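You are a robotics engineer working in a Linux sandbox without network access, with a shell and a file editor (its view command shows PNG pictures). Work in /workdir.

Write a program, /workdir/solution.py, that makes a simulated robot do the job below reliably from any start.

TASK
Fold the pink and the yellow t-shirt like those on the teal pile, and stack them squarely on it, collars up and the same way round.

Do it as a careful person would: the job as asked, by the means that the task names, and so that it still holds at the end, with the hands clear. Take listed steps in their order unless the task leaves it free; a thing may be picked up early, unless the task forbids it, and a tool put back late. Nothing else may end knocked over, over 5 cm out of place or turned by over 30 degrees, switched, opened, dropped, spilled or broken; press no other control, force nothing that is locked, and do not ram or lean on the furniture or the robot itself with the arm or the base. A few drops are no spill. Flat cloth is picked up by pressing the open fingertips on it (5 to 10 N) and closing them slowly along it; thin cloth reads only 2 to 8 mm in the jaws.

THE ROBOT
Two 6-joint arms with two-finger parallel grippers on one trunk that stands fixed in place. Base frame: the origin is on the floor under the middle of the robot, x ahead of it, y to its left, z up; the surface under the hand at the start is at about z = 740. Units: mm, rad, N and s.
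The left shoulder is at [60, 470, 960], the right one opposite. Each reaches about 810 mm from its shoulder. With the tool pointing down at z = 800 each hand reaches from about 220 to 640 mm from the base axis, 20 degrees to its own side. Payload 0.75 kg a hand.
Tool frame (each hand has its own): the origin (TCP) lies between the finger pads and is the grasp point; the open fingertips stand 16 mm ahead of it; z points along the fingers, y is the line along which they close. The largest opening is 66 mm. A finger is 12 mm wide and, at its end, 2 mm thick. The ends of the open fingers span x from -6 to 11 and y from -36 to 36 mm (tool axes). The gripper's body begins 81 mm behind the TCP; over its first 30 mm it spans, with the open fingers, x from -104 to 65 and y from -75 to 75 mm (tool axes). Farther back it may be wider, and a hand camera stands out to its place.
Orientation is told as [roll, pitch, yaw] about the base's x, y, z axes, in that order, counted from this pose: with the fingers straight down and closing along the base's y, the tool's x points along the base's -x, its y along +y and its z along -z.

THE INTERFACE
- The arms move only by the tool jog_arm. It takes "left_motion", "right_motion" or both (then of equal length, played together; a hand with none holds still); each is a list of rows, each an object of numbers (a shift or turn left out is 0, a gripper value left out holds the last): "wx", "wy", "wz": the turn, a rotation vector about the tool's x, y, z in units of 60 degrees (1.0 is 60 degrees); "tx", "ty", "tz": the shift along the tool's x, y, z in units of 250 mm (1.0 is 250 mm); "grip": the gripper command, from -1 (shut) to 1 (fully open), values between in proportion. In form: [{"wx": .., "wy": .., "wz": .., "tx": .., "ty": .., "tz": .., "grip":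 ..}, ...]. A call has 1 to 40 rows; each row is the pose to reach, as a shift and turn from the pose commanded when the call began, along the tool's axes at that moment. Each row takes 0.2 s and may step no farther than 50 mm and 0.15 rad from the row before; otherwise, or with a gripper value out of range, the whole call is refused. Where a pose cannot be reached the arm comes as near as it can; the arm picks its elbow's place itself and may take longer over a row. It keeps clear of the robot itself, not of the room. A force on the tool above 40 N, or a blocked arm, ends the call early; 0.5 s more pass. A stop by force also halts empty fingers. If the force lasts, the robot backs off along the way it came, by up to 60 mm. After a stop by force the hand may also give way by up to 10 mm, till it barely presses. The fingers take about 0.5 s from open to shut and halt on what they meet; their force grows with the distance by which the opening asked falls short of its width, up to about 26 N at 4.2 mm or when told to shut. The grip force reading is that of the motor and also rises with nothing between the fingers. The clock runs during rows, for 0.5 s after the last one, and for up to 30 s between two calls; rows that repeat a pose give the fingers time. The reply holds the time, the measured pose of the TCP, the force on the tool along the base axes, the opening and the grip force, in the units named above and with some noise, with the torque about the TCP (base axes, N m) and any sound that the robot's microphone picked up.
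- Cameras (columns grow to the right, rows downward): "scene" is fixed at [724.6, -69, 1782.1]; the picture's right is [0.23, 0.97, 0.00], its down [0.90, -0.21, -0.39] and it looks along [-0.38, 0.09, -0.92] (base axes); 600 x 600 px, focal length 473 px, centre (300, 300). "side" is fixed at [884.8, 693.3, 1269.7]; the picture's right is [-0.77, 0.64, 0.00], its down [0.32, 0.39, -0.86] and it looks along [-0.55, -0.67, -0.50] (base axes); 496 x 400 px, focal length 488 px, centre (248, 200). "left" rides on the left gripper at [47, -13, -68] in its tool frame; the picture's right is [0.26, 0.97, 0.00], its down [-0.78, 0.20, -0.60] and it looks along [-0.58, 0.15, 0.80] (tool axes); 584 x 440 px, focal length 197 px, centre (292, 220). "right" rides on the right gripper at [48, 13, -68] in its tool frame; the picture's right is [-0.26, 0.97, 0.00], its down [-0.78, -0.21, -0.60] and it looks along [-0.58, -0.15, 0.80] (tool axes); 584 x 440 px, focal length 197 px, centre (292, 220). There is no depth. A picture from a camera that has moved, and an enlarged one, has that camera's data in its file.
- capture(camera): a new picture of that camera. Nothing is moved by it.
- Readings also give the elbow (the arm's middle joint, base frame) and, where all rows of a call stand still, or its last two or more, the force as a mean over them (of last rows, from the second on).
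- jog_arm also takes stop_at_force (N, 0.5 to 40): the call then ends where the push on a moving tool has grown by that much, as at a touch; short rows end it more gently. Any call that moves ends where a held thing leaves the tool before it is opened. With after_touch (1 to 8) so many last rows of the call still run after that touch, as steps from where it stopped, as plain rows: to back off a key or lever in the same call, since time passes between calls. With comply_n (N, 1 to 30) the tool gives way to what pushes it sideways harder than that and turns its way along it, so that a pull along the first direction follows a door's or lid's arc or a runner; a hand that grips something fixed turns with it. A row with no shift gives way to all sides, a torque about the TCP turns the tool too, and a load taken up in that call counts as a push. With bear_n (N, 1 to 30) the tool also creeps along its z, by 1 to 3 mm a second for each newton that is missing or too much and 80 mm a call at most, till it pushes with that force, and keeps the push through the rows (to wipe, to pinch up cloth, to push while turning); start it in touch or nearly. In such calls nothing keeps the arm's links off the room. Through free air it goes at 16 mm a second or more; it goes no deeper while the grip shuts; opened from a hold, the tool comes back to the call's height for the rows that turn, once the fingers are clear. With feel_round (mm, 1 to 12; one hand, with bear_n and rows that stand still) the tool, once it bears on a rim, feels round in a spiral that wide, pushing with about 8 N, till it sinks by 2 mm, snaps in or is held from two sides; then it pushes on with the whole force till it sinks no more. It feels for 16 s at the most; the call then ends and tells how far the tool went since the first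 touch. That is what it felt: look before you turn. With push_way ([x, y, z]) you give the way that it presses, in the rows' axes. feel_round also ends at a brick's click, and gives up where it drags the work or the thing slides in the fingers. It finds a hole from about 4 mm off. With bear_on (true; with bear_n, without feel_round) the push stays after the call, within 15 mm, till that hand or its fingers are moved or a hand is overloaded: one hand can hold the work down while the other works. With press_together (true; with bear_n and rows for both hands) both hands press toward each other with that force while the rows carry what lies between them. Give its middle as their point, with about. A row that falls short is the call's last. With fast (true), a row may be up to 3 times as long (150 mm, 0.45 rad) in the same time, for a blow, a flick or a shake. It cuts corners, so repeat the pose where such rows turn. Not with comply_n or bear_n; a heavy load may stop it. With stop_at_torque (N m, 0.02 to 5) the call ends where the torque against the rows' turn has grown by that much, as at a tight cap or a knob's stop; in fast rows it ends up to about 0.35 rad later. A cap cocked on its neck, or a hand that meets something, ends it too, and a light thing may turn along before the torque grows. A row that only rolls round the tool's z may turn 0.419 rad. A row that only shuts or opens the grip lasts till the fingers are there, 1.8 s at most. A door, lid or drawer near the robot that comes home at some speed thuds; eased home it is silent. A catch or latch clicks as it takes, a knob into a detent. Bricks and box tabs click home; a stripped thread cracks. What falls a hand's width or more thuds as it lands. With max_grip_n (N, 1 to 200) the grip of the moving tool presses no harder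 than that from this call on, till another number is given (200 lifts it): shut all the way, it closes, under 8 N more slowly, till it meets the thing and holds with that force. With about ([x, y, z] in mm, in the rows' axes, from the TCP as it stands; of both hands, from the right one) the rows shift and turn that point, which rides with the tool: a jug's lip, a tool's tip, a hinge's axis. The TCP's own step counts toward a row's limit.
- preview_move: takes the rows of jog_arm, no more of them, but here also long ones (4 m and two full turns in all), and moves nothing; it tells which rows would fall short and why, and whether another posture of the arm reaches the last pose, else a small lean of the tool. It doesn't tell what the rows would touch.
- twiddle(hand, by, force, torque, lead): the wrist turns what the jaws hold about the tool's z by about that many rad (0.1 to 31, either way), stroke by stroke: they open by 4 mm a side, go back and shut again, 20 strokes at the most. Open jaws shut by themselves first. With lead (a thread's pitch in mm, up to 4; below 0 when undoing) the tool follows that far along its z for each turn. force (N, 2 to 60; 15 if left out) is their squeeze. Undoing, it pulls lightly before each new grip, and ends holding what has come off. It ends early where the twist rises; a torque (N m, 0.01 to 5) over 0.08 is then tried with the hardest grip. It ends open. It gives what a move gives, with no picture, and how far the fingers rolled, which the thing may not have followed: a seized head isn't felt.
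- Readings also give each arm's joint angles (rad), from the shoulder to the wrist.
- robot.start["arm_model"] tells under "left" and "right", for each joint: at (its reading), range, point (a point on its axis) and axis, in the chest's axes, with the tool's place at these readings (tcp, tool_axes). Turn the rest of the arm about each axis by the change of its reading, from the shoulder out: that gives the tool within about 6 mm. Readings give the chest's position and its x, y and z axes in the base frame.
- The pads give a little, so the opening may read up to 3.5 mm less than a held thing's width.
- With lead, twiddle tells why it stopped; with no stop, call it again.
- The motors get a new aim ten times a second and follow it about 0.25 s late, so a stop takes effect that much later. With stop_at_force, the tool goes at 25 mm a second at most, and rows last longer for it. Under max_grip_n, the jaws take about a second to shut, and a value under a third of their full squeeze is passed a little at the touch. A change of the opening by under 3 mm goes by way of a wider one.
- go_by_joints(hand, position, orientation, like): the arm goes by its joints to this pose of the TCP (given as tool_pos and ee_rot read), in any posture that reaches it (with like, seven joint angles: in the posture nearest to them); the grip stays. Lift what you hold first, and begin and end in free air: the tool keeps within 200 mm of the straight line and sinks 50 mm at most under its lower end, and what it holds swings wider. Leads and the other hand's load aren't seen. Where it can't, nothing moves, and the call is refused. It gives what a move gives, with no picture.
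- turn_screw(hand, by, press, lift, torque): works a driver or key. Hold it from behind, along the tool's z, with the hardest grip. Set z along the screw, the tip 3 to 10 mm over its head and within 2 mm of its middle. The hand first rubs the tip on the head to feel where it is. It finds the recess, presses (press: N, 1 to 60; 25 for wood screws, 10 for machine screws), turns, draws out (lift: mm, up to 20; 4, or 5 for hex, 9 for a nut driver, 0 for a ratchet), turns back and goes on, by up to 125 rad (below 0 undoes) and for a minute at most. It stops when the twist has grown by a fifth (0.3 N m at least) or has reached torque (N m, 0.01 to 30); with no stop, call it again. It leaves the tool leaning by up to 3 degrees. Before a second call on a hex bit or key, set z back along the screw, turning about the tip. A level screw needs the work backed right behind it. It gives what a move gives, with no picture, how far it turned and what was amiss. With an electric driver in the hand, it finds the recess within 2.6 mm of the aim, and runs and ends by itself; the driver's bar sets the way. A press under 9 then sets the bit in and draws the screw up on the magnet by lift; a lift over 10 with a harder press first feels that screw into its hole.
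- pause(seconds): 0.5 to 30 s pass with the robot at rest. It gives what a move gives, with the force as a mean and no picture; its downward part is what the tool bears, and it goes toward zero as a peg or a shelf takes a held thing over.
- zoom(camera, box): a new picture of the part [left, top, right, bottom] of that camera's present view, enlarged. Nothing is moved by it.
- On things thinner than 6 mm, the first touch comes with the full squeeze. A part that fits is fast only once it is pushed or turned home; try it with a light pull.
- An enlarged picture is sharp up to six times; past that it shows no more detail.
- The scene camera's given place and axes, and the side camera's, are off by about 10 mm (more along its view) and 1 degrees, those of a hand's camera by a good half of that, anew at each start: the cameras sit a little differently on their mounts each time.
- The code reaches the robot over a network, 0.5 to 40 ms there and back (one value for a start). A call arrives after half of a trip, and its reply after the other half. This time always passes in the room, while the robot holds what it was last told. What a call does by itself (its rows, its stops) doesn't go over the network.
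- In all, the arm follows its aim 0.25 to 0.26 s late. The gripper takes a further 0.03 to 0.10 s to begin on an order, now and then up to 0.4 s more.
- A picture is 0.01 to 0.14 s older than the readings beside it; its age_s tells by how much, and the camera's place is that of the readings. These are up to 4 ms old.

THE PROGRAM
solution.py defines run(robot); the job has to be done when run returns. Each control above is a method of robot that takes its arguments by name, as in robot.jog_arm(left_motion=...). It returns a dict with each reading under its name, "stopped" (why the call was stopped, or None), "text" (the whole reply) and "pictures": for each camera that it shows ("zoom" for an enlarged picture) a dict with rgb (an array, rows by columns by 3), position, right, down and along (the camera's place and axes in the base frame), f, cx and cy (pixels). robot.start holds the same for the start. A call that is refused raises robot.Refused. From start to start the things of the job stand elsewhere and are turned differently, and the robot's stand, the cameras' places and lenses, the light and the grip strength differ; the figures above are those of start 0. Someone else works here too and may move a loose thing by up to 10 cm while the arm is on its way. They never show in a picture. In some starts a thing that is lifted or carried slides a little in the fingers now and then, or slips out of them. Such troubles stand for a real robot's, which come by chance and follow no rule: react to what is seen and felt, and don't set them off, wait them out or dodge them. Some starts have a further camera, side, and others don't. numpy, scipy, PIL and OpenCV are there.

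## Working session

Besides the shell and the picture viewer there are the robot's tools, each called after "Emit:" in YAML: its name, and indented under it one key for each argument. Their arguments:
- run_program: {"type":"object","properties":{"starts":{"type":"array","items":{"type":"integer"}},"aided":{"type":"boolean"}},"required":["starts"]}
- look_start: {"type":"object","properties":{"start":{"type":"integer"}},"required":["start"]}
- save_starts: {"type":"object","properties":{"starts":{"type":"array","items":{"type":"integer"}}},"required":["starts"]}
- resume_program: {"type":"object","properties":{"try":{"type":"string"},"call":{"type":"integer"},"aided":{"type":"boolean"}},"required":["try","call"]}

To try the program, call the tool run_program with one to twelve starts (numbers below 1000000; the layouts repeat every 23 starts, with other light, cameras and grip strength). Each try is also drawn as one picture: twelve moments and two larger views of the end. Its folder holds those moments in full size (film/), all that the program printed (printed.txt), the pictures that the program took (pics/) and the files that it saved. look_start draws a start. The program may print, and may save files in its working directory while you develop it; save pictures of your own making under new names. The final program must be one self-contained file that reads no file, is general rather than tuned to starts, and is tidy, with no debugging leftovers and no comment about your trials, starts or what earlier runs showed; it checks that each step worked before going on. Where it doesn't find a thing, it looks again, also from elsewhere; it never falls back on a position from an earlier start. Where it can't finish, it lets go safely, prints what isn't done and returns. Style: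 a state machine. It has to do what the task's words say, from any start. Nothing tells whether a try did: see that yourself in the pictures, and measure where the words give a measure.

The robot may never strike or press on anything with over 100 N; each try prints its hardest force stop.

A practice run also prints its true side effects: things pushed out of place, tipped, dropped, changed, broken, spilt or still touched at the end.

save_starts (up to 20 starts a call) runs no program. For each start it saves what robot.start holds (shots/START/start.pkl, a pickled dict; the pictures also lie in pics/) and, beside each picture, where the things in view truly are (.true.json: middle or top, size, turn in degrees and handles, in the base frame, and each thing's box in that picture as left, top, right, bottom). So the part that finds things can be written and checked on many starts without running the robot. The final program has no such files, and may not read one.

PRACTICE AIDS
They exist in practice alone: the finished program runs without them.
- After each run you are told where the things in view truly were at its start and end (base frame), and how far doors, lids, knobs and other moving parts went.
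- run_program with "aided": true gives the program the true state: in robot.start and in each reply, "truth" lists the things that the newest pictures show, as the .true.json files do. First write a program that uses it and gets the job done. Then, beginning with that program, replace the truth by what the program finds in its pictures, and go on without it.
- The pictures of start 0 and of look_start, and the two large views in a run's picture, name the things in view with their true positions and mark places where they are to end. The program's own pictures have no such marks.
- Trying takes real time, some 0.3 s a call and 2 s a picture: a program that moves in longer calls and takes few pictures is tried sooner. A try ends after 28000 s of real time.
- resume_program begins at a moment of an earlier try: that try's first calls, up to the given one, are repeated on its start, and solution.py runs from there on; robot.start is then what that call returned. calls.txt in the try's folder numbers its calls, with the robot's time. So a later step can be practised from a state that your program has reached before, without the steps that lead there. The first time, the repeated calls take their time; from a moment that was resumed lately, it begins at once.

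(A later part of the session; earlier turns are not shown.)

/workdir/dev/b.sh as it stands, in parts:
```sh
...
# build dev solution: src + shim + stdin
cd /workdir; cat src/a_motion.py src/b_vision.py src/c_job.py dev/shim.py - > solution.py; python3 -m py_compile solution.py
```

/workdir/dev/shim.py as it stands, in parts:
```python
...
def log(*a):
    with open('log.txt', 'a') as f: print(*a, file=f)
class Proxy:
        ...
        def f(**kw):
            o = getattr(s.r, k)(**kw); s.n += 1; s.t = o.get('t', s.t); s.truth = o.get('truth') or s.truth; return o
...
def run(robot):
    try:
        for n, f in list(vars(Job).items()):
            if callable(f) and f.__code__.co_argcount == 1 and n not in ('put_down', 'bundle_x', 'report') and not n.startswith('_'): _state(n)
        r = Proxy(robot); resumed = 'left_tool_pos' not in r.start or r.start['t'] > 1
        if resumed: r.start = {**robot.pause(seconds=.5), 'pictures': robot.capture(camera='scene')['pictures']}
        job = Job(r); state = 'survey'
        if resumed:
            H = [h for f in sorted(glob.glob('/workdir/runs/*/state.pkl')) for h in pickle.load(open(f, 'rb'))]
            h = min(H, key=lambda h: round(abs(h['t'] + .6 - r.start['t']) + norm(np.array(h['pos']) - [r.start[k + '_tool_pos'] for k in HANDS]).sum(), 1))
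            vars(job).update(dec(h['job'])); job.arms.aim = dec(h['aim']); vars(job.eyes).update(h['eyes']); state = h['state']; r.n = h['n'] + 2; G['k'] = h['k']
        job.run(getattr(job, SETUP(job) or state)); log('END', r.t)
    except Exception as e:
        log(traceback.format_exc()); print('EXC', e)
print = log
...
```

```bash
cd /workdir && cat src/a_motion.py src/b_vision.py
```

```text
"""Fold the pink and the yellow t-shirt and stack them on the teal pile.

Each shirt is shaken out, laid flat across the table, folded in from both sides
and halved. The pile is then slid to where both hands reach it, the folded
shirts are turned over onto it, and it is slid back to its place.
Lengths are in mm, angles in degrees, and heights count from the table top.
"""
from collections import Counter, namedtuple

import cv2
import numpy as np
from scipy import ndimage
from scipy.optimize import least_squares
from scipy.spatial import cKDTree
from scipy.spatial.transform import Rotation, Slerp

LEFT, RIGHT = HANDS = ('left', 'right')
SIDE = {LEFT: 1, RIGHT: -1}
OTHER = {LEFT: RIGHT, RIGHT: LEFT}
TABLE_Z = 740.


class Mishap(Exception):
    """A step did not go as planned."""


def vec(*values):
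    return np.array(values, float)


def norm(v):
    return np.linalg.norm(v, axis=-1)


def unit(v):
    return v / (norm(v) + 1e-9)


def toward(angle):
    return vec(np.cos(np.radians(angle)), np.sin(np.radians(angle)))


def angle_of(v):
    return np.degrees(np.arctan2(v[1], v[0]))


def wrap(angle, period=360):
    return (angle + period / 2) % period - period / 2


# ---------------------------------------------------------------- kinematics

SHOULDER = {LEFT: vec(60, 470, 960), RIGHT: vec(60, -470, 960)}
UPPER_ARM, FOREARM, HAND, FINGERTIP, ELBOW_OFFSET = 305.9, 300., 200., 16., 0.1974
SWINGS, TILTS = (a.ravel() for a in np.meshgrid(np.arange(-90, 91, 2.), np.arange(-30, 120, 1.)))
LEANS = np.radians(sorted(np.arange(-90, 110, .5), key=abs))


class Pose(namedtuple('Pose', 'tcp axes')):
    def shifted(self, x=0., y=0., z=0.):
        return Pose(self.tcp + vec(x, y, z), self.axes)

    @property
    def tip(self):
        return self.tcp + self.axes @ vec(2.5, 0, FINGERTIP)


def forearm(hand, wrist, slack=0.):
    """Whether the wrist is in reach, the arm's bearing and the forearm's angle from straight up (rad)."""
    w = wrist - SHOULDER[hand]
    radius = np.hypot(w[..., 0], w[..., 1]) + slack
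    span, slope = np.hypot(radius, w[..., 2]), np.arctan2(radius, w[..., 2])

    def corner(near, far):
        return np.arccos(np.clip((near ** 2 + span ** 2 - far ** 2) / (2 * near * span), -1, 1))

    in_reach = (span < 597) & (slope - corner(UPPER_ARM, FOREARM) - ELBOW_OFFSET < 1.2)
    return in_reach, np.arctan2(w[..., 1], w[..., 0]), slope + corner(FOREARM, UPPER_ARM)


def feasible(hand, tcp, fingers, slack=0.):
    """Whether the arm gets there without passing through a straight wrist."""
    in_reach, bearing, slope = forearm(hand, tcp - fingers * HAND, slack)
    outward = fingers[..., 0] * np.cos(bearing) + fingers[..., 1] * np.sin(bearing)
    inward = SIDE[hand] * (fingers[..., 0] * np.sin(bearing) - fingers[..., 1] * np.cos(bearing))
    bend = outward * np.cos(slope) - fingers[..., 2] * np.sin(slope)
    return in_reach & (bend + 3 * np.maximum(0, inward - .15) > .17)


def pointing(heading, tilt):
    heading, tilt = np.broadcast_arrays(np.radians(heading), np.radians(tilt))
    return np.stack([np.sin(tilt) * np.cos(heading), np.sin(tilt) * np.sin(heading), -np.cos(tilt)], -1)


def tool_axes(heading, tilt, roll=0.):
    return Rotation.from_euler('ZYZ', [heading, -tilt, roll], degrees=True).as_matrix() @ np.diag([-1., 1., -1.])


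def steepest(height):
    """The tilt at which the gripper's body still clears the table."""
    return np.interp(height, [2, 40, 120], [52, 72, 120])


def reach(height):
    """How far from its shoulder a hand's fingertips get at this height."""
    fingers = pointing(0, np.arange(30, steepest(height) + 1, 2.))
    radii = np.arange(450, 820, 2.)
    tips = vec(*SHOULDER[LEFT][:2], TABLE_Z + height) + radii[:, None, None] * vec(1, 0, 0)
    return radii[feasible(LEFT, tips - FINGERTIP * fingers, fingers, 6).any(1)].max(initial=450)


def overreach(hand, xy, height=0.):
    return norm(xy - SHOULDER[hand][:2]) - reach(height)


def farthest_x(hand, y, height):
    return SHOULDER[hand][0] + np.sqrt(max(0, reach(height) ** 2 - (y - SHOULDER[hand][1]) ** 2))


def crossing(x, height=0.):
    """How far a hand gets past the robot's middle at this x."""
    return np.sqrt(max(0, reach(height) ** 2 - (x - SHOULDER[LEFT][0]) ** 2)) - SHOULDER[LEFT][1]


def radial(hand, xy):
    return angle_of(vec(*xy) - SHOULDER[hand][:2])


def at(hand, xy, height, heading=None, tilt=0., roll=0., gap=0.):
    """The feasible pose nearest to the wish, with the lowest corner of the fingertips at xy and height.

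    The fingers lean by tilt toward heading (outward from the shoulder if None); gap is the jaws' opening.
    """
    xy = vec(*xy)
    xy -= max(0, overreach(hand, xy, height)) * toward(radial(hand, xy))
    headings = (radial(hand, xy) if heading is None else heading) + SWINGS
    tip, fingers = vec(*xy, TABLE_Z + height), pointing(headings, TILTS)
    allowed = feasible(hand, tip - FINGERTIP * fingers, fingers, 3) & (TILTS <= steepest(height) + 1)
    best = np.where(allowed, 2 * SWINGS ** 2 + (TILTS - tilt) ** 2, np.inf).argmin()
    if not allowed[best]:
        raise Mishap(f'the {hand} hand does not reach {tip.round()}')
    if abs(roll) > 165:
        _, bearing, slope = forearm(hand, tip - (HAND + FINGERTIP) * fingers[best])
        hinge = unit(np.cross(pointing(np.degrees(bearing), 180 - np.degrees(slope)), fingers[best]))
        limit = 168 + np.degrees(np.arccos(np.clip(hinge @ tool_axes(headings[best], TILTS[best])[:, 1], -1, 1)))
        roll = np.clip(roll, -limit, limit)
    axes = tool_axes(headings[best], TILTS[best], roll)
    low = np.clip(-4 * axes[2], -1, 1)
    return Pose(tip - axes @ vec(2.5 + 8.5 * low[0], gap / 2 * low[1], FINGERTIP), axes)


def leaned(hand, tcp, axes):
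    """The axes, leaned outward or inward by as little as makes the pose feasible."""
    if feasible(hand, tcp, axes[:, 2]):
        return axes
    turns = Rotation.from_rotvec(LEANS[:, None] * vec(*toward(radial(hand, tcp[:2]) - 90), 0))
    return turns[int(feasible(hand, tcp, turns.apply(axes[:, 2])).argmax())].as_matrix() @ axes


# -------------------------------------------------------------------- motion

SHUT, AJAR, OPEN = -1., -.3, 1.
HELD_WIDTH = .6
Leg = namedtuple('Leg', 'poses grip step rows', defaults=(None, 70., 1))


def raised(poses, z):
    return {hand: pose.shifted(z=z) for hand, pose in poses.items()}


def pressed(poses, share=1.):
    """The poses, lowered so far that the soft arms press with about share times 10 N."""
    return {hand: pose.shifted(z=-share * np.interp(norm((pose.tcp - SHOULDER[hand])[:2]), [330, 520, 700], [5, 11, 18]))
            for hand, pose in poses.items()}


def rest(rows):
    return Leg({}, rows=rows)


def aside(*hands):
    """A leg that clears the view of the table's middle."""
    return Leg({h: at(h, (330, 480 * SIDE[h]), 245) for h in hands}, step=120)


def parked(*hands):
    """A leg that clears the view of the whole table."""
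    return Leg({h: at(h, (200, 760 * SIDE[h]), 295) for h in hands}, step=120)


class Arms:
    def __init__(self, robot):
        self.robot = robot
        self.reply = robot.start
        self.trim = {h: np.eye(3) for h in HANDS}       # from a tool's true axes to those that are read
        self.aim = {h: self.measured(h) for h in HANDS}

    def measured(self, hand):
        turn = Rotation.from_euler('xyz', self.reply[f'{hand}_ee_rot']).as_matrix()
        return Pose(vec(*self.reply[f'{hand}_tool_pos']), turn @ tool_axes(0, 0) @ self.trim[hand].T)

    def add_trim(self, hand, turn):
        self.trim[hand] = turn @ self.trim[hand]
        self.aim[hand] = Pose(self.aim[hand].tcp, self.aim[hand].axes @ turn.T)

    def holds(self, hand):
        return HELD_WIDTH < self.reply[f'{hand}_gripper_width'] < 19

    def holding(self):
        return [h for h in HANDS if self.holds(h)]

    def require_hold(self, *hands):
        for hand in hands:
            if not self.holds(hand):
                raise Mishap(f'the {hand} hand has lost the cloth')

    def rows(self, legs):
        """Cut the legs into rows of (pose, grip) for every hand that they move."""
        here = {h: self.aim[h] for h in HANDS if any(h in leg.poses for leg in legs)}
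        rows, fine = {h: [] for h in here}, np.linspace(0, 1, 31)
        for leg in legs:
            goal, turns, cost = {**here, **leg.poses}, {}, np.full(30, 1e-6)
            for h in here:
                way = goal[h].tcp - here[h].tcp
                plain = Slerp([0, 1], Rotation.from_matrix([here[h].axes, goal[h].axes]))(fine).as_matrix()
                turns[h] = Rotation.from_matrix(
                    [plain[0]] + [leaned(h, here[h].tcp + k * way, a) for k, a in zip(fine[1:], plain[1:])])
                turning = (turns[h][1:] * turns[h][:-1].inv()).magnitude() / (.38 if leg.step > 90 else .28)
                cost = np.maximum(cost, np.maximum(norm(way) / 30 / leg.step, turning))
            total = np.r_[0, np.cumsum(cost)]
            count = int(max(leg.rows, np.ceil(total[-1])))
            shares = np.interp(np.linspace(0, total[-1], count + 1)[1:], total, fine)
            for h in here:
                grip = leg.grip if h in leg.poses else None
                rows[h] += [(Pose(here[h].tcp + k * (goal[h].tcp - here[h].tcp), axes), grip)
                            for k, axes in zip(shares, Slerp(fine, turns[h])(shares).as_matrix())]
                here[h] = rows[h][-1][0]
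        return rows

    def encode(self, hand, pose, grip):
        back = (self.aim[hand].axes @ self.trim[hand]).T
        shift = back @ (pose.tcp - self.aim[hand].tcp) / 250
        turn = Rotation.from_matrix(back @ pose.axes @ self.trim[hand]).as_rotvec() / (np.pi / 3)
        row = dict(zip(('tx', 'ty', 'tz', 'wx', 'wy', 'wz'), map(float, (*shift, *turn))))
        return row if grip is None else {**row, 'grip': float(grip)}

    def move(self, *legs):
        rows = self.rows(legs)
        for first in range(0, max(map(len, rows.values())), 40):
            part = {h: r[first:first + 40] for h, r in rows.items()}
            motions = {f'{h}_motion': [self.encode(h, *row) for row in part[h]] for h in part}
            try:
                self.reply = self.robot.jog_arm(fast=True, **motions)
            except self.robot.Refused as refusal:
                raise Mishap(f'a move was refused: {refusal}') from refusal
            if self.reply['stopped'] or 'out of reach' in self.reply['text']:
                self.aim.update({h: self.measured(h) for h in (HANDS if self.reply['stopped'] else part)})
                raise Mishap(f"a move ended early: {self.reply['stopped'] or 'out of reach'}")
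            self.aim.update({h: part[h][-1][0] for h in part})

    def release(self, *hands):
        poses = {h: self.aim[h] for h in hands}
        self.move(Leg(poses, AJAR), Leg(raised(poses, 40), step=25), Leg(raised(poses, 110)), aside(*hands))


# -------------------------------------------------------------------- vision

MAP_ORIGIN, MAP_CELL, MAP_SIZE = vec(100, -850), 2., (475, 850)
PILE_LENGTH, PILE_WIDTH, PILE_HEIGHT = 212., 180., 42.

# Half the outline of a flat shirt: (across from its middle line, down from the collar).
HALF_SHIRT = [(0, 12), (30, 8), (48, 0), (56, 14), (100, 28), (138, 46), (190, 74), (238, 104), (196, 182),
              (158, 180), (155, 427), (0, 427)]
SHIRT_LENGTH = 427.


def shirt_distances():
    """Signed distance to a flat shirt's outline, indexed by (down + 300, across + 500)."""
    outline = np.array(HALF_SHIRT + [(-w, s) for w, s in HALF_SHIRT[::-1]], np.int32)
    inside = cv2.fillPoly(np.zeros((1000, 1000), np.uint8), [outline + (500, 300)], 1)
    return cv2.distanceTransform(1 - inside, cv2.DIST_L2, 5) - cv2.distanceTransform(inside, cv2.DIST_L2, 5)


SHIRT_DISTANCES = shirt_distances()


class Frame(namedtuple('Frame', 'origin angle hand', defaults=(1,))):
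    """Axes on the table: the first points along angle, the second to its left, or its right with hand -1."""

    @property
    def axes(self):
        return np.stack([toward(self.angle), self.hand * toward(self.angle + 90)])

    def point(self, along, across):
        return self.origin + np.stack(np.broadcast_arrays(along, across), -1) @ self.axes

    def local(self, points):
        return (points - self.origin) @ self.axes.T


Box = namedtuple('Box', 'frame length width')


def projection(picture):
    """The matrix that takes a point of the base frame to a pixel."""
    lens = np.array([[picture['f'], 0, picture['cx']], [0, picture['f'], picture['cy']], [0, 0, 1]])
    turn = np.stack([picture['right'], picture['down'], picture['along']])
    return lens @ np.c_[turn, -turn @ picture['position']]


def from_above(picture, height, offset):
    """The picture as a map of the level plane at this height."""
    x, y = MAP_ORIGIN - offset
    plane = np.array([[MAP_CELL, 0, x], [0, MAP_CELL, y], [0, 0, TABLE_Z + height], [0, 0, 1]])
    rgb = cv2.GaussianBlur(np.maximum(picture['rgb'], 1).astype(np.uint8), (3, 3), .8)
    return cv2.warpPerspective(rgb, projection(picture) @ plane, MAP_SIZE,
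                               flags=cv2.INTER_LINEAR | cv2.WARP_INVERSE_MAP)


def chroma(rgb):
    return -np.diff(np.log(rgb.astype(np.float32) + 4), axis=-1)


def cells(points):
    column, row = np.moveaxis(np.rint((points - MAP_ORIGIN) / MAP_CELL).astype(int), -1, 0)
    return row.clip(0, MAP_SIZE[1] - 1), column.clip(0, MAP_SIZE[0] - 1)


def points_of(mask):
    return np.argwhere(mask)[:, ::-1] * MAP_CELL + MAP_ORIGIN


def grid(first, second):
    return np.stack(np.meshgrid(first, second, indexing='ij'), -1)


def disc(radius):
    return cv2.getStructuringElement(cv2.MORPH_ELLIPSE, (2 * int(radius / MAP_CELL) + 1,) * 2)


def opened(mask, radius):
    return cv2.morphologyEx(mask.astype(np.uint8), cv2.MORPH_OPEN, disc(radius))


class Patch:
    """The cloth of one colour, seen from above."""

    def __init__(self, coloured, hidden):
        contours, _ = cv2.findContours(cv2.morphologyEx(coloured, cv2.MORPH_CLOSE, disc(6)),
                                       cv2.RETR_EXTERNAL, cv2.CHAIN_APPROX_NONE)
        contour = max(contours, key=cv2.contourArea)
        self.mask = cv2.fillPoly(np.zeros_like(coloured), [contour], 1)
        self.outline = contour[:, 0] * MAP_CELL + MAP_ORIGIN
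        self.edges = self.outline[cv2.dilate(hidden, disc(8))[cells(self.outline)] == 0]
        self.points = points_of(self.mask)
        self.middle = self.points.mean(0)
        self.area = len(self.points) * MAP_CELL ** 2
        self.depth = cv2.distanceTransform(self.mask, cv2.DIST_L2, 5) * MAP_CELL
        self.printed = np.zeros_like(coloured)

    def inside(self, point, depth):
        """The point nearest to the given one that lies this deep in the cloth."""
        deep = self.points[self.depth[cells(self.points)] >= min(depth, self.depth.max())]
        return deep[norm(deep - point).argmin()]

    def extent(self, frame, axis, position, band=8):
        """Where the cloth begins and ends along one axis of the frame, at a position on the other."""
        local = frame.local(self.points)
        distance = np.abs(local[:, 1 - axis] - position)
        values = local[distance < distance.min() + band, axis]
        return values.min(), values.max()

    def box(self, angle):
        """The rectangle that the cloth fills, its length taken along the side nearest to angle."""
        centre, _, turn = cv2.minAreaRect(self.outline.astype(np.float32))
        start = Frame(vec(*centre), angle + wrap(turn - angle, 90))

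        def misfit(q):
            return (np.abs(Frame(q[:2], q[2]).local(self.outline)) - q[3:] / 2).max(1)

        size = np.ptp(start.local(self.outline), axis=0) - 10
        q = least_squares(misfit, [*centre, start.angle, *size], loss='soft_l1', f_scale=3).x
        return Box(Frame(q[:2], q[2]), *q[3:])

    def flat_shirt(self):
        """Fit a shirt lying across the table to the far part of the outline.

        Gives its frame (down from the collar, across away from the robot) and the share of
        its far hem, side and shoulder that the outline bears out.
        """
        edges = self.edges[self.edges[:, 0] > self.middle[0] - 40]
        if len(edges) < 100:
            return Frame(self.middle, 90, -1), 0.
        some, tree = edges[::len(edges) // 70], cKDTree(self.outline)
        shifts = grid(np.arange(130, 300, 8), np.arange(-50, 100, 8)).reshape(-1, 1, 2)
        seams = [np.linspace(a, b, 12) for a, b in
                 (((427, 10), (427, 150)), ((420, 155), (210, 158)), ((15, 58), (44, 134)))]
        fits = []
        for hand in (1, -1):
            starts = []
            for angle in np.arange(-44, 45, 4) - 90 * hand:
                index = (Frame(self.middle, angle, hand).local(some) + shifts + (300, 500)).astype(int).clip(0, 999)
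                distance = SHIRT_DISTANCES[index[..., 0], index[..., 1]]
                cost = (np.minimum(np.abs(distance), 14) + np.clip(distance - 14, 0, 20)).mean(1)
                starts.append((cost.min(), *Frame(self.middle, angle, hand).point(*-shifts[cost.argmin(), 0]), angle))

            def misfit(q, hand=hand):
                local = Frame(q[:2], q[2], hand).local(edges[::2]) + (300, 500)
                return ndimage.map_coordinates(SHIRT_DISTANCES, local.T, order=1, output=float, mode='nearest')

            fit = least_squares(misfit, min(starts)[1:], loss='cauchy', f_scale=4, x_scale=[1, 1, .3])
            fits.append((fit.cost, hand, Frame(fit.x[:2], fit.x[2], hand)))
        frame = min(fits)[2]
        return frame, np.mean([tree.query(frame.point(*seam.T))[0] < 13 for seam in seams])

    def print_share(self, frame, along, across):
        """How much of this part of the cloth shows the white print."""
        return self.printed[cells(frame.point(*grid(np.arange(*along, 2), np.arange(*across, 2)).T))].mean()


class Eyes:
    """The fixed cameras."""

    def __init__(self, robot):
        self.robot = robot
        self.offset = vec(0, 0)
        self.whole = robot.start['pictures']['scene']
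        self.tone, self.brightness = vec(0, 0), 0.

    def capture(self):
        self.whole = self.robot.capture(camera='scene')['pictures']['scene']
        return self.whole

    def zoom(self, xy, size):
        u, v, depth = projection(self.whole) @ vec(*xy, TABLE_Z, 1)
        rows, columns = self.whole['rgb'].shape[:2]
        half = int(min(size / 2 * self.whole['f'] / depth, rows / 2, columns / 2))
        u, v = int(np.clip(u / depth, half, columns - half)), int(np.clip(v / depth, half, rows - half))
        return self.robot.zoom(camera='scene', box=[u - half, v - half, u + half, v + half])['pictures']['zoom']

    def survey_table(self):
        """Learn the table's colour and give the x of its near edge."""
        view = from_above(self.capture(), 0, self.offset)
        top = view[cells(grid(np.arange(470, 780, 6), np.arange(-250, 250, 6)))].reshape(-1, 3)
        top = top[top[:, 1] > .75 * np.percentile(top[:, 1], 75)]
        self.tone, self.brightness = np.median(chroma(top), 0), np.median(top[:, 1])
        xs = np.arange(130, 560, 2.)
        profile = np.median(view[cells(grid(xs, np.arange(-110, 110, 2)))], axis=1)
        unlike = 3 * norm(chroma(profile) - self.tone) + np.abs(np.log((profile[:, 1] + 4) / self.brightness))
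        step = np.minimum(unlike[:-6], .8) - unlike[6:]
        beyond = np.maximum.accumulate(unlike[::-1])[::-1][6:]
        return xs[3:-3][(step - beyond).argmax()]

    def patch(self, picture, colour, height):
        view = from_above(picture, height, self.offset)
        red, yellow = np.moveaxis(chroma(view) - self.tone, -1, 0)
        strength = {'yellow': np.where(red > -.15, yellow / .64, 0),
                    'pink': np.where((red > .08) & (yellow < .05), (red - yellow) / .66, 0),
                    'teal': -red / .85}[colour]
        strength = strength * np.interp(view[..., 1], [240, 252], [1, 2])       # glare washes colours out
        lit = view.max(-1) > .27 * self.brightness
        sure = opened((strength > .3) & lit, 8) > 0
        if sure.sum() * MAP_CELL ** 2 < 2500:
            return None
        level = min(1, np.percentile(strength[sure], 35))
        coloured = opened((strength > .45 * level) & lit, 4)
        patch = Patch(coloured, opened((view.max(-1) < .45 * self.brightness) & (coloured == 0), 6))
        patch.printed = (strength < .55 * level) & (view[..., 1] > .8 * self.brightness) & (patch.depth > 4)
        return patch

    def look(self, colour, height=4.):
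        """The cloth of this colour, from an enlarged picture, or None."""
        rough = self.patch(self.capture(), colour, height)
        if rough is None:
            return None
        low, high = rough.outline.min(0), rough.outline.max(0)
        return self.patch(self.zoom((low + high) / 2, norm(high - low) + 100), colour, height)

    def has_moved(self, colour, patch, height=4.):
        now = self.patch(self.capture(), colour, height)
        return now is not None and (cv2.dilate(patch.mask, disc(10))[cells(now.points)] == 0).sum() > 350

    def fingertip(self, picture, pose):
        """Where the picture shows the tips of shut fingers, or None."""
        tip = pose.tip
        sight = tip - picture['position']
        forward = unit((pose.axes[:, 2] - sight * pose.axes[2, 2] / sight[2])[:2])
        dark = points_of(from_above(picture, tip[2] - TABLE_Z, self.offset).max(-1) < .6 * self.brightness)
        dark = dark[norm(dark - tip[:2]) < 45]
        if len(dark) < 30:
            return None
        ahead = dark @ forward
        end = dark[ahead > ahead.max() - 6]
        return end.mean(0) + 3 * forward if norm(np.ptp(end, axis=0)) < 26 else None

    def pile(self):
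        """The frame of the teal pile's top (along it toward the collar), or None."""
        patch = self.look('teal', PILE_HEIGHT - 3)
        if patch is None or len(patch.edges) < 60:
            return None
        camera = self.whole['position']
        shrink = (PILE_HEIGHT - 8) / (camera[2] - TABLE_Z)
        half = vec(PILE_LENGTH, PILE_WIDTH) / 2

        def misfit(q):
            frame = Frame(q[:2], q[2])
            below, local = frame.local(camera[:2]), frame.local(patch.edges)
            high, low = half + shrink * np.maximum(0, below - half), -half + shrink * np.minimum(0, below + half)
            return np.maximum(local - high, low - local).max(1)

        corner = vec(patch.edges[:, 0].min() + half[0], patch.edges[:, 1].max() - half[1])
        q = least_squares(misfit, [*corner, 0], loss='cauchy', f_scale=3).x
        return Frame(q[:2], q[2])
```

```bash
cd /workdir && cat src/c_job.py
```

```text
# ----------------------------------------------------------------- the job

NEAREST_X = 235.
MAX_PICKS, MAX_RETRIES = 6, 3


class Shirt:
    def __init__(self, colour):
        self.colour = colour
        self.hand = None        # the hand on whose side it is shaken out
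        self.sleeve = None      # the hand that holds a sleeve while the other holds the hem
        self.span = 0.          # distance between the hands with the cloth taut
        self.collar = 0.        # direction in which the collar lies
        self.bundle = None      # its frame on the table once it is folded
        self.visits = Counter()


class Job:
    """A state machine: each state is a method that returns the next state, or None at the end."""

    def __init__(self, robot):
        self.arms, self.eyes = Arms(robot), Eyes(robot)
        self.unfolded, self.folded, self.stacked = [Shirt('pink'), Shirt('yellow')], [], []
        self.edge = self.near = 0.
        self.floor = dict.fromkeys(HANDS, 0.)       # the height that each hand reads on the table
        self.home = self.pile = None
        self.undone = []

    @property
    def shirt(self):
        return self.unfolded[0] if self.unfolded else self.folded[-1]

    def run(self, state):
        failures = 0
        while state:
            try:
                state, failures = state(), 0
            except Mishap as mishap:
                print(f'{state.__name__}: {mishap}')
                failures += 1
                self.put_down()
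                if self.unfolded and state != self.survey:
                    state = self.pick if failures > 1 or state in (self.trail, self.stretch, self.walk, self.spread) \
                        else state
                elif failures >= MAX_RETRIES:
                    state = None

    # ------------------------------------------------------------ helpers

    def put_down(self):
        """Lay down what the hands hold, open them and clear the table."""
        arms = self.arms
        for _ in range(MAX_RETRIES):
            try:
                held = arms.holding()
                arms.move(Leg({h: at(h, arms.aim[h].tip[:2], max(150, arms.aim[h].tip[2] - TABLE_Z))
                               for h in HANDS}), aside(*(h for h in HANDS if h not in held)))
                if held:
                    y = 110 * (len(held) - 1)
                    arms.move(Leg({h: at(h, (self.near + 150, SIDE[h] * y), 480) for h in held}),
                              Leg({h: at(h, (self.near + 110, SIDE[h] * 150), 30) for h in held}))
                    arms.release(*held)
                return
            except Mishap as mishap:
                print(f'put_down: {mishap}')

    def see(self, shirt=None, height=4.):
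        colour = (shirt or self.shirt).colour
        patch = self.eyes.look(colour, height)
        if patch is None:
            self.arms.move(parked(*(h for h in HANDS if not self.arms.holds(h))), Leg(dict(self.arms.aim)))
            patch = self.eyes.look(colour, height)
        if patch is None:
            raise Mishap(f'the {colour} shirt is not in view')
        return patch

    def pinch(self, patch, wishes, opening=.1):
        """Pinch the cloth on the table; wishes gives (point, heading, tilt) for each hand."""
        arms = self.arms
        for attempt in range(MAX_RETRIES):
            poses = {}
            for hand, (point, *posture) in wishes.items():
                point = patch.inside(point, 8 + 8 * attempt)
                if overreach(hand, point) > 25:
                    raise Mishap(f'the cloth at {point.round()} is beyond the {hand} hand')
                poses[hand] = at(hand, point - 5 * toward(radial(hand, point)), 0, *posture).shifted(z=self.floor[hand])
            if not attempt:
                arms.move(Leg(raised(poses, 90), opening, step=110), Leg(raised(poses, 45)))
                if self.eyes.has_moved(self.shirt.colour, patch):
                    raise Mishap('the shirt has been moved')
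            low = pressed(poses, 1 + .25 * attempt)
            arms.move(Leg(raised(poses, 25), opening + .15 * attempt, rows=3 if attempt else 1),
                      Leg(low, rows=2), Leg(raised(low, -1), SHUT))
            wishes = {h: wish for h, wish in wishes.items() if not arms.holds(h)}
            if not wishes:
                return
        raise Mishap('the fingers did not catch the cloth')

    def lay(self, ends, hang, sideways=0., end_height=6.):
        """Let the hanging shirt touch down far out and draw it toward the robot, and sideways, up to ends."""
        def both(x, height, share, step=70.):
            ys = {h: ends[h][1] - (1 - share) * sideways for h in HANDS}
            return Leg({h: at(h, (min(x(h), farthest_x(h, ys[h], height(h))), ys[h]), height(h)) for h in HANDS},
                       step=step)

        out = min(min(ends[h][0] + hang[h] + 60, farthest_x(h, ends[h][1] - sideways, hang[h] + 45)) for h in HANDS)
        extra = {h: hang[h] - min(hang.values()) for h in HANDS}
        self.arms.move(both(lambda h: out - 80, lambda h: hang[h], 0), both(lambda h: out, lambda h: hang[h] + 45, 0),
                       rest(3), both(lambda h: out - 45, lambda h: hang[h] + 5, 0, 50),
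                       both(lambda h: ends[h][0] + 55, lambda h: end_height + 69 + extra[h], .85, 55),
                       Leg({h: at(h, ends[h], end_height, radial(h, ends[h]) / 2) for h in HANDS}, step=40))
        self.arms.require_hold(*HANDS)

    def slide(self, hand, start, goal, top, heading):
        """Press the open fingertips on a thing this high and draw it along; gives how far the hand went."""
        def pose(xy):
            return {hand: at(hand, xy, top, heading, 25).shifted(z=self.floor[hand])}

        arms = self.arms
        arms.move(Leg(raised(pose(start), 110), OPEN, step=110), Leg(raised(pose(start), 30), rows=2),
                  Leg(pressed(pose(start), 1.5), rows=3))
        began = arms.measured(hand).tip[:2]
        arms.move(*(Leg(pressed(pose(xy), 1.5), step=30) for xy in np.linspace(start, goal, 4)[1:]))
        goal = goal + np.clip(goal - start - (arms.measured(hand).tip[:2] - began), -45, 45)
        arms.move(Leg(pressed(pose(goal), 1.5), step=30))
        went = arms.measured(hand).tip[:2] - began
        arms.move(Leg(raised(pose(start + went), 20), rows=2), Leg(raised(pose(start + went), 120)), parked(hand))
        return went

    # ------------------------------------------------------------ getting ready

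    def survey(self):
        """Find the table's edge and the shirts, and match hands and camera to the table."""
        self.arms.move(parked(*HANDS))
        self.edge = self.eyes.survey_table()
        heaps = sorted(((self.see(shirt).outline[:, 1], shirt) for shirt in self.unfolded), key=lambda h: -h[0].mean())
        self.unfolded = [shirt for _, shirt in heaps]
        self.unfolded[0].hand, self.unfolded[1].hand = HANDS
        free = vec(np.clip(self.edge + 90, 400, 600), np.clip((heaps[0][0].min() + heaps[1][0].max()) / 2, -50, 50))
        self.level_fingers(free)
        self.match_camera(free)
        self.edge = self.eyes.survey_table()
        self.near = max(self.edge, 250)
        self.home = self.eyes.pile()
        return self.make_room

    def level_fingers(self, free):
        """Touch the table with one open finger and then the other, to learn how each hand truly leans."""
        arms, tilts, slopes = self.arms, (12, 42), {h: {} for h in HANDS}
        for pair in (tilts, tilts[::-1]):
            tilt, heights = dict(zip(HANDS, pair)), []
            for lean in (1, -1):
                poses = {}
                for h in HANDS:
                    pose = at(h, free + vec(0, 85 * SIDE[h]), 6, None, tilt[h])
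                    turn = Rotation.from_rotvec(lean * np.radians(10) * np.cross(pose.axes[:, 1], vec(0, 0, 1)))
                    poses[h] = Pose(pose.tcp, turn.as_matrix() @ pose.axes)
                arms.move(Leg(raised(poses, 25 if heights else 110), OPEN, step=120), Leg(raised(poses, 18), rows=2),
                          Leg(pressed(poses, .9), rows=3))
                touch = {h: arms.measured(h) for h in HANDS}
                heights.append({h: (p.tcp + p.axes @ vec(11, -35 * lean, FINGERTIP))[2] for h, p in touch.items()})
            for h in HANDS:
                slopes[h][tilt[h]] = np.clip((heights[0][h] - heights[1][h]) / 70, -.14, .14)
                self.floor[h] += (heights[0][h] + heights[1][h] - 2 * TABLE_Z) / 4
            arms.move(Leg(raised(poses, 60)))
        for h in HANDS:
            about_x, about_z = np.linalg.solve([toward(-t) for t in tilts], [slopes[h][t] for t in tilts])
            arms.add_trim(h, Rotation.from_rotvec([about_x, 0, about_z]).as_matrix())

    def match_camera(self, free):
        """Shift the camera's map so that it shows the fingertips where the arms read them."""
        arms, eyes = self.arms, self.eyes
        poses = {h: at(h, (free[0] + 60, free[1] + 70 * SIDE[h]), 60, -80 * SIDE[h], 68, 90 * SIDE[h]) for h in HANDS}
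        above = {h: at(h, poses[h].tip[:2] + vec(0, 50 * SIDE[h]), 170, -70 * SIDE[h], 30, 45 * SIDE[h]) for h in HANDS}
        arms.move(Leg(above, SHUT), Leg(poses))
        picture = eyes.zoom(free + vec(60, 0), 330)
        seen = {h: eyes.fingertip(picture, arms.measured(h)) for h in HANDS}
        offsets = [arms.measured(h).tip[:2] - seen[h] for h in HANDS if seen[h] is not None]
        eyes.offset = eyes.offset + sum(offsets) / max(len(offsets), 1.5)
        arms.move(Leg(above), parked(*HANDS))

    def make_room(self):
        """Slide the waiting shirt outward, off the part of the table that folding needs."""
        waiting = self.unfolded[1]
        patch, side = self.see(waiting, 15), SIDE[waiting.hand]
        lack = np.interp(self.near, [300, 440], [320, 390]) - (side * patch.outline[:, 1]).min()
        if lack > 20:
            start = patch.middle - vec(0, 30 * side)
            self.slide(waiting.hand, start, start + vec(0, side * lack), 14, 0)
        return self.pick

    # ------------------------------------------------------------ shaking out

    def pick(self):
        """Pinch the tip of cloth that sticks out most."""
        shirt = self.shirt
        shirt.visits = Counter(pick=shirt.visits['pick'] + 1)
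        if shirt.visits['pick'] > MAX_PICKS:
            return None
        patch = self.see(height=8)
        outline = patch.edges[patch.edges[:, 0] > max(self.edge, 205)]
        outline = outline[overreach(shirt.hand, outline) < 0]
        if not len(outline):
            raise Mishap('no part of the shirt is in reach')
        tip = outline[norm(outline - patch.middle).argmax()]
        self.pinch(patch, {shirt.hand: (patch.inside(tip, 14),)}, .4)
        return self.trail

    def trail(self):
        """Hang the shirt from one hand, trail it on the table and pinch its far end with the other."""
        arms = self.arms
        hand = arms.holding()[0]
        other, side = OTHER[hand], SIDE[hand]
        x = np.clip(self.edge + 140, 335, 545)
        y = -side * np.interp(x, [335, 545], [40, 75])
        end = (max(x, self.edge + 140), y + 440 * side)
        arms.move(Leg({hand: at(hand, arms.aim[hand].tip[:2], max(200, arms.aim[hand].tip[2] - TABLE_Z)),
                       **aside(other).poses}),
                  Leg({hand: at(hand, (x - 30, y + 200 * side), 520)}, step=90), Leg({hand: at(hand, (x, y), 515)}),
                  rest(3), Leg({hand: at(hand, (x, y + 60 * side), 435)}, step=50),
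                  Leg({hand: at(hand, end, 35, -45 * side, 20)}, step=60))
        arms.require_hold(hand)
        patch = self.see(height=8)
        outline = patch.edges[(patch.edges[:, 0] > max(self.edge, 205)) & (overreach(other, patch.edges) < 15)]
        if not len(outline):
            raise Mishap('the trailing end is out of reach')
        tip = outline[norm(outline - arms.aim[hand].tip[:2]).argmax()]
        self.pinch(patch, {other: (patch.inside(tip, 11),)}, .25)
        self.shirt.sleeve = hand
        return self.stretch

    def stretch(self):
        """Draw the hands apart until the cloth is taut; the span tells whether they hold one side of it."""
        arms, shirt = self.arms, self.shirt
        asked, lift = 290, [Leg(raised(arms.aim, 90))]
        while True:
            arms.move(*lift, Leg({h: at(h, (self.near / 2 + 350, SIDE[h] * asked / 2), 360, -30 * SIDE[h], 50)
                                  for h in HANDS}, rows=2, step=80), rest(1))
            if len(arms.holding()) == 1:
                return self.trail
            arms.require_hold(*HANDS)
            shirt.span = norm(arms.measured(LEFT).tip - arms.measured(RIGHT).tip)
            if asked - shirt.span > 30 or asked > 520:
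                return self.spread if shirt.span < 385 else self.walk
            asked, lift = shirt.span + 66, []

    def walk(self):
        """Lay the shirt to one side and move that side's hand to the far tip beyond the other hand."""
        arms, shirt = self.arms, self.shirt
        shirt.visits['walk'] += 1
        if shirt.visits['walk'] > MAX_RETRIES:
            raise Mishap('no side of the shirt was found')
        hand, keeper, side = shirt.hand, OTHER[shirt.hand], SIDE[shirt.hand]
        x = max(self.edge + 40, NEAREST_X)
        inner = np.clip(-40 - crossing(x + 295), -215, 140)
        first = np.clip(crossing(x + 330, 375), -215, inner)
        inner = min(inner + .4 * (inner - first), crossing(x, 15))
        ends = {keeper: vec(x, side * inner), hand: vec(x, side * (inner + shirt.span - 25))}
        self.lay(ends, dict.fromkeys(HANDS, 330), side * (inner - first), 15)
        arms.move(Leg({hand: arms.aim[hand]}, AJAR), Leg({hand: arms.aim[hand].shifted(z=90)}, step=40), parked(hand))
        patch = self.see()
        outline = patch.edges[patch.edges[:, 0] > x + 100]
        if not len(outline):
            raise Mishap('the shirt did not lie out')
        tip, opposite = (outline[(outline @ vec(1, lean * side)).argmax()] for lean in (-.7, .7))
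        shirt.sleeve = keeper if norm(tip - opposite) > 270 else hand
        self.pinch(patch, {hand: (patch.inside(tip, 12),)}, .2)
        return self.stretch

    def spread(self):
        """Lay the shirt across the table from a sleeve and the hem corner below it."""
        shirt = self.shirt
        extra = {h: np.interp(shirt.span, [290, 360], [10, 60]) * (h == shirt.sleeve) for h in HANDS}
        x, y = max(min(self.near + 70, 430), self.edge + 15), -30 * SIDE[shirt.sleeve]
        self.lay({h: vec(max(x - extra[h], self.edge + 15), y + SIDE[h] * (shirt.span / 2 - 14)) for h in HANDS},
                 {h: 365 + extra[h] for h in HANDS}, end_height=14)
        self.arms.release(*HANDS)
        return self.first_side

    # ------------------------------------------------------------ folding

    def turn_over(self, patch, frame, across, end):
        """Pinch hem and shoulder on the far side, lift the shirt and lay it down on its other face."""
        shoulder = frame.point(np.clip(patch.extent(frame, 0, across[0])[0], 15, 70) + 11, across[0])
        hem = frame.point(np.clip(patch.extent(frame, 0, across[1])[1], 390, 445) - 11, across[1])
        points = dict(zip(HANDS, sorted((hem, shoulder), key=lambda point: -point[1])))
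        self.pinch(patch, {h: (points[h], radial(h, points[h]) / 3) for h in HANDS})
        self.arms.move(Leg(raised(self.arms.aim, 60)))
        self.arms.require_hold(*HANDS)
        self.lay({h: end + vec(0, SIDE[h] * (norm(hem - shoulder) / 2 - 9)) for h in HANDS},
                 dict.fromkeys(HANDS, across[1] + 225))
        self.arms.release(*HANDS)

    def first_side(self):
        """Turn the shirt over until it lies flat and face up, then once more with one side folded in."""
        shirt, patch = self.shirt, self.see()
        frame, match = patch.flat_shirt()
        shirt.visits['turn'] += 1
        if match < .5 or patch.area < 70000 or shirt.visits['turn'] > 4:
            return self.pick
        if match < .75 or patch.print_share(frame, (75, 215), (-25, 60)) < .02:
            self.turn_over(patch, frame, (125, 142), vec(max(min(self.near + 30, 430), self.edge + 15), 20 * toward(frame.angle)[1]))
            return self.first_side
        hem_y = np.interp(self.near, [300, 440], [180, 95])
        self.turn_over(patch, frame, (108, 106), vec(max(min(self.near + 45, 440), self.edge + 20), (hem_y - 185) * toward(frame.angle)[1]))
        return self.second_side

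    def second_side(self):
        """Fold the far side and its sleeve in."""
        patch = self.see()
        frame, match = patch.flat_shirt()
        folds = [patch.extent(frame, 1, down)[0] for down in (70, 220, 380)]
        if match < .7 or min(folds) < -125 or max(folds) > -60:
            return self.first_side
        local = frame.local(patch.outline)
        cuff = patch.outline[np.where(np.abs(local[:, 0] - 120) < 55, local[:, 1], 0).argmax()]
        sleeve = patch.inside(cuff, 18)
        hem = frame.point(np.clip(patch.extent(frame, 0, 138)[1], 390, 445) - 14, 140)
        starts = dict(zip(HANDS, sorted((hem, sleeve), key=lambda point: -point[1])))
        for h in HANDS:
            starts[h][0] = min(starts[h][0], farthest_x(h, starts[h][1], 0) + 3)
        self.pinch(patch, {h: (starts[h],) for h in HANDS})
        ways = {h: 2 * (frame.local(starts[h])[1] - 100) for h in HANDS}
        self.arms.move(*(Leg({h: at(h, starts[h] - frame.axes[1] * ways[h] * (2 * k + 1 - np.cos(np.pi * k)) / 4,
                                    .4 * ways[h] * np.sin(np.pi * k) + 12 * k) for h in HANDS}, step=45)
                         for k in np.linspace(0, 1, 9)[1:]))
        self.arms.release(*HANDS)
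        self.shirt.collar = frame.angle + 180
        return self.halve

    def halve(self):
        """Fold the hem over onto the shoulders."""
        arms, shirt, patch = self.arms, self.shirt, self.see(height=8)
        frame, length, width = patch.box(shirt.collar + 180)
        if not (370 < length < 470 and 150 < width < 220):
            return self.pick
        far = LEFT if frame.axes[0, 1] > 0 else RIGHT
        near, side = OTHER[far], SIDE[far]
        frame = frame._replace(hand=-side)
        low, high = patch.extent(frame, 1, length / 2 - 25)
        across = {near: low + 18, far: high - 18}
        posture = {near: (75 * side, 46), far: (-70 * side, 30)}
        corners = {h: frame.point(patch.extent(frame, 0, across[h])[1] - 16, across[h]) for h in HANDS}
        self.pinch(patch, {h: (corners[h], *posture[h]) for h in HANDS}, .3)

        def hem_at(along, height):
            return Leg({h: at(h, frame.point(along, .92 * across[h]), height, *posture[h]) for h in HANDS}, step=45)

        drawn = (min(195, crossing(corners[near][0], 230) - 5) - side * frame.origin[1])
        arms.move(Leg(raised(arms.aim, 50)), hem_at(drawn - 15, 150), hem_at(drawn, 230))
        arms.require_hold(*HANDS)
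        collar = np.percentile(frame.local(self.see().outline)[:, 0], 1)
        arms.move(*(hem_at(collar + 235 - 165 * np.sin(a), 180 * np.cos(a) + 20 * np.sin(a))
                    for a in np.radians([0, 20, 40, 60, 75, 90])))
        arms.require_hold(*HANDS)
        arms.release(*HANDS)
        return self.swing

    def swing(self):
        """Turn the folded shirt with two fingertips until its open end faces the robot."""
        shirt, patch = self.shirt, self.see(height=12)
        frame, length, width = patch.box(shirt.collar)
        if not (170 < length < 255 and 150 < width < 225):
            return self.pick
        shirt.collar, shirt.bundle = frame.angle, frame
        turn = wrap(180 - frame.angle)
        shirt.visits['swing'] += 1
        if abs(turn) < 10 or shirt.visits['swing'] > MAX_RETRIES:
            return self.set_aside
        turn *= 1.07
        goal, first = vec(self.bundle_x(), 0), frame.angle + 45 + 90 * round((45 - turn / 2 - frame.angle) / 90)

        def tips(k, height):
            centre = frame.origin + k * (goal - frame.origin)
            return {h: at(h, centre + 78 * SIDE[h] * toward(first + k * turn), 0, -70 * SIDE[h], 38).shifted(z=height)
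                    for h in HANDS}

        self.arms.move(Leg(tips(0, 90), SHUT, step=110), Leg(tips(0, 35)), Leg(tips(0, -8), rows=2),
                       *(Leg(tips(k, -8), step=30) for k in np.linspace(0, 1, 7)[1:]), Leg(tips(1, 90)),
                       aside(*HANDS))
        shirt.collar += turn / 1.07
        return self.swing

    def bundle_x(self):
        return min(self.near + 120, max(self.edge + 85, 520))

    def set_aside(self):
        """Slide the first folded shirt out of the way of the second."""
        shirt = self.shirt
        if len(self.unfolded) > 1:
            goal = vec(max(self.bundle_x(), self.edge + 115), 440 * SIDE[shirt.hand])
            went = self.slide(shirt.hand, shirt.bundle.origin, goal, 7, -20 * SIDE[shirt.hand])
            shirt.bundle = shirt.bundle._replace(origin=shirt.bundle.origin + went)
        self.folded.append(self.unfolded.pop(0))
        return self.pick if self.unfolded else None


def run(robot):
    job = Job(robot)
    job.run(job.survey)
```

```bash
cd /workdir && python3 - <<'E'
s=open('dev/shim.py').read()
s=s.replace("""    with open('log.txt', 'a') as f: print(*a, file=f)""","""    with open('log.txt', 'a') as f: f.write(' '.join(map(str, a)) + '\\n')""")
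s=s.replace("log(traceback.format_exc()); print('EXC', e)","log(traceback.format_exc())")
open('dev/shim.py','w').write(s)
E
cat dev/ed.py dev/g.py dev/off.py; ls shots | tr '\n' ' '; nproc
```

```text
import re
def sub(f,a,b):
    p='/workdir/src/'+{'a':'a_motion','b':'b_vision','c':'c_job'}[f]+'.py'; s=open(p).read(); assert s.count(a)==1,(s.count(a),a); open(p,'w').write(s.replace(a,b))
def fn(f,name,new):
    """replace a whole def (method or function)"""
    p='/workdir/src/'+{'a':'a_motion','b':'b_vision','c':'c_job'}[f]+'.py'; s=open(p).read()
    m=re.search(r'^( *)def '+name+r'\(.*\n(?:(?:\1 +.*)?\n)*',s,re.M); old=m[0].rstrip('\n')
    open(p,'w').write(s.replace(old,new.strip('\n'),1) if new else s.replace(old+'\n\n','',1))
"""g.py W COLS dirs... : tiles v*.jpg (env F regex filter, N max per dir, C crop px, ROW=1 one row per dir)"""
import sys,glob,os,re,cv2,numpy as np
w,cols=int(sys.argv[1]),int(sys.argv[2]); ims=[]; E=os.environ; c=int(E.get('C',0))
for d in sys.argv[3:]:
    fs=[f for f in sorted(glob.glob(d+'/v*.jpg')) if re.search(E.get('F','.'),os.path.basename(f))]
    n=int(E.get('N',99)); fs=fs[int(E.get('K',0)):]; fs=fs[:n] if n>0 else fs[n:]
    for f in fs:
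        im=cv2.imread(f); im=cv2.resize(im[c:340-c,c:340-c],(w,w),interpolation=cv2.INTER_AREA if w<340-2*c else cv2.INTER_CUBIC)
        cv2.putText(im,d.split('start')[-1]+' '+os.path.basename(f)[4:-4],(2,12),0,.42,(0,0,200),1); ims.append(im)
    if 'N' in E: ims+=[np.zeros((w,w,3),np.uint8)]*(abs(n)-len(fs))
ims+=[np.zeros((w,w,3),np.uint8)]*(-len(ims)%cols)
cv2.imwrite('/workdir/view/t.png',np.vstack([np.hstack(ims[i:i+cols]) for i in range(0,len(ims),cols)]))
import pickle,glob,sys
exec(open('/workdir/src/a_motion.py').read()+open('/workdir/src/b_vision.py').read())
np.set_printoptions(precision=2,suppress=True,linewidth=200)
def load(f):
    d=pickle.load(open(f,'rb')); p=d['picture']; p['rgb']=cv2.imdecode(d['png'],1)
    e=Eyes.__new__(Eyes); e.offset,e.tone,e.brightness,e.whole=d['offset'],d['tone'],d['brightness'],p
    return e,p,d,e.patch(p,d['colour'],d['height'])
0 1 10 11 12 13 14 15 16 17 18 19 2 20 21 22 23 24 3 4 46 5 6 7 8 9 2
```

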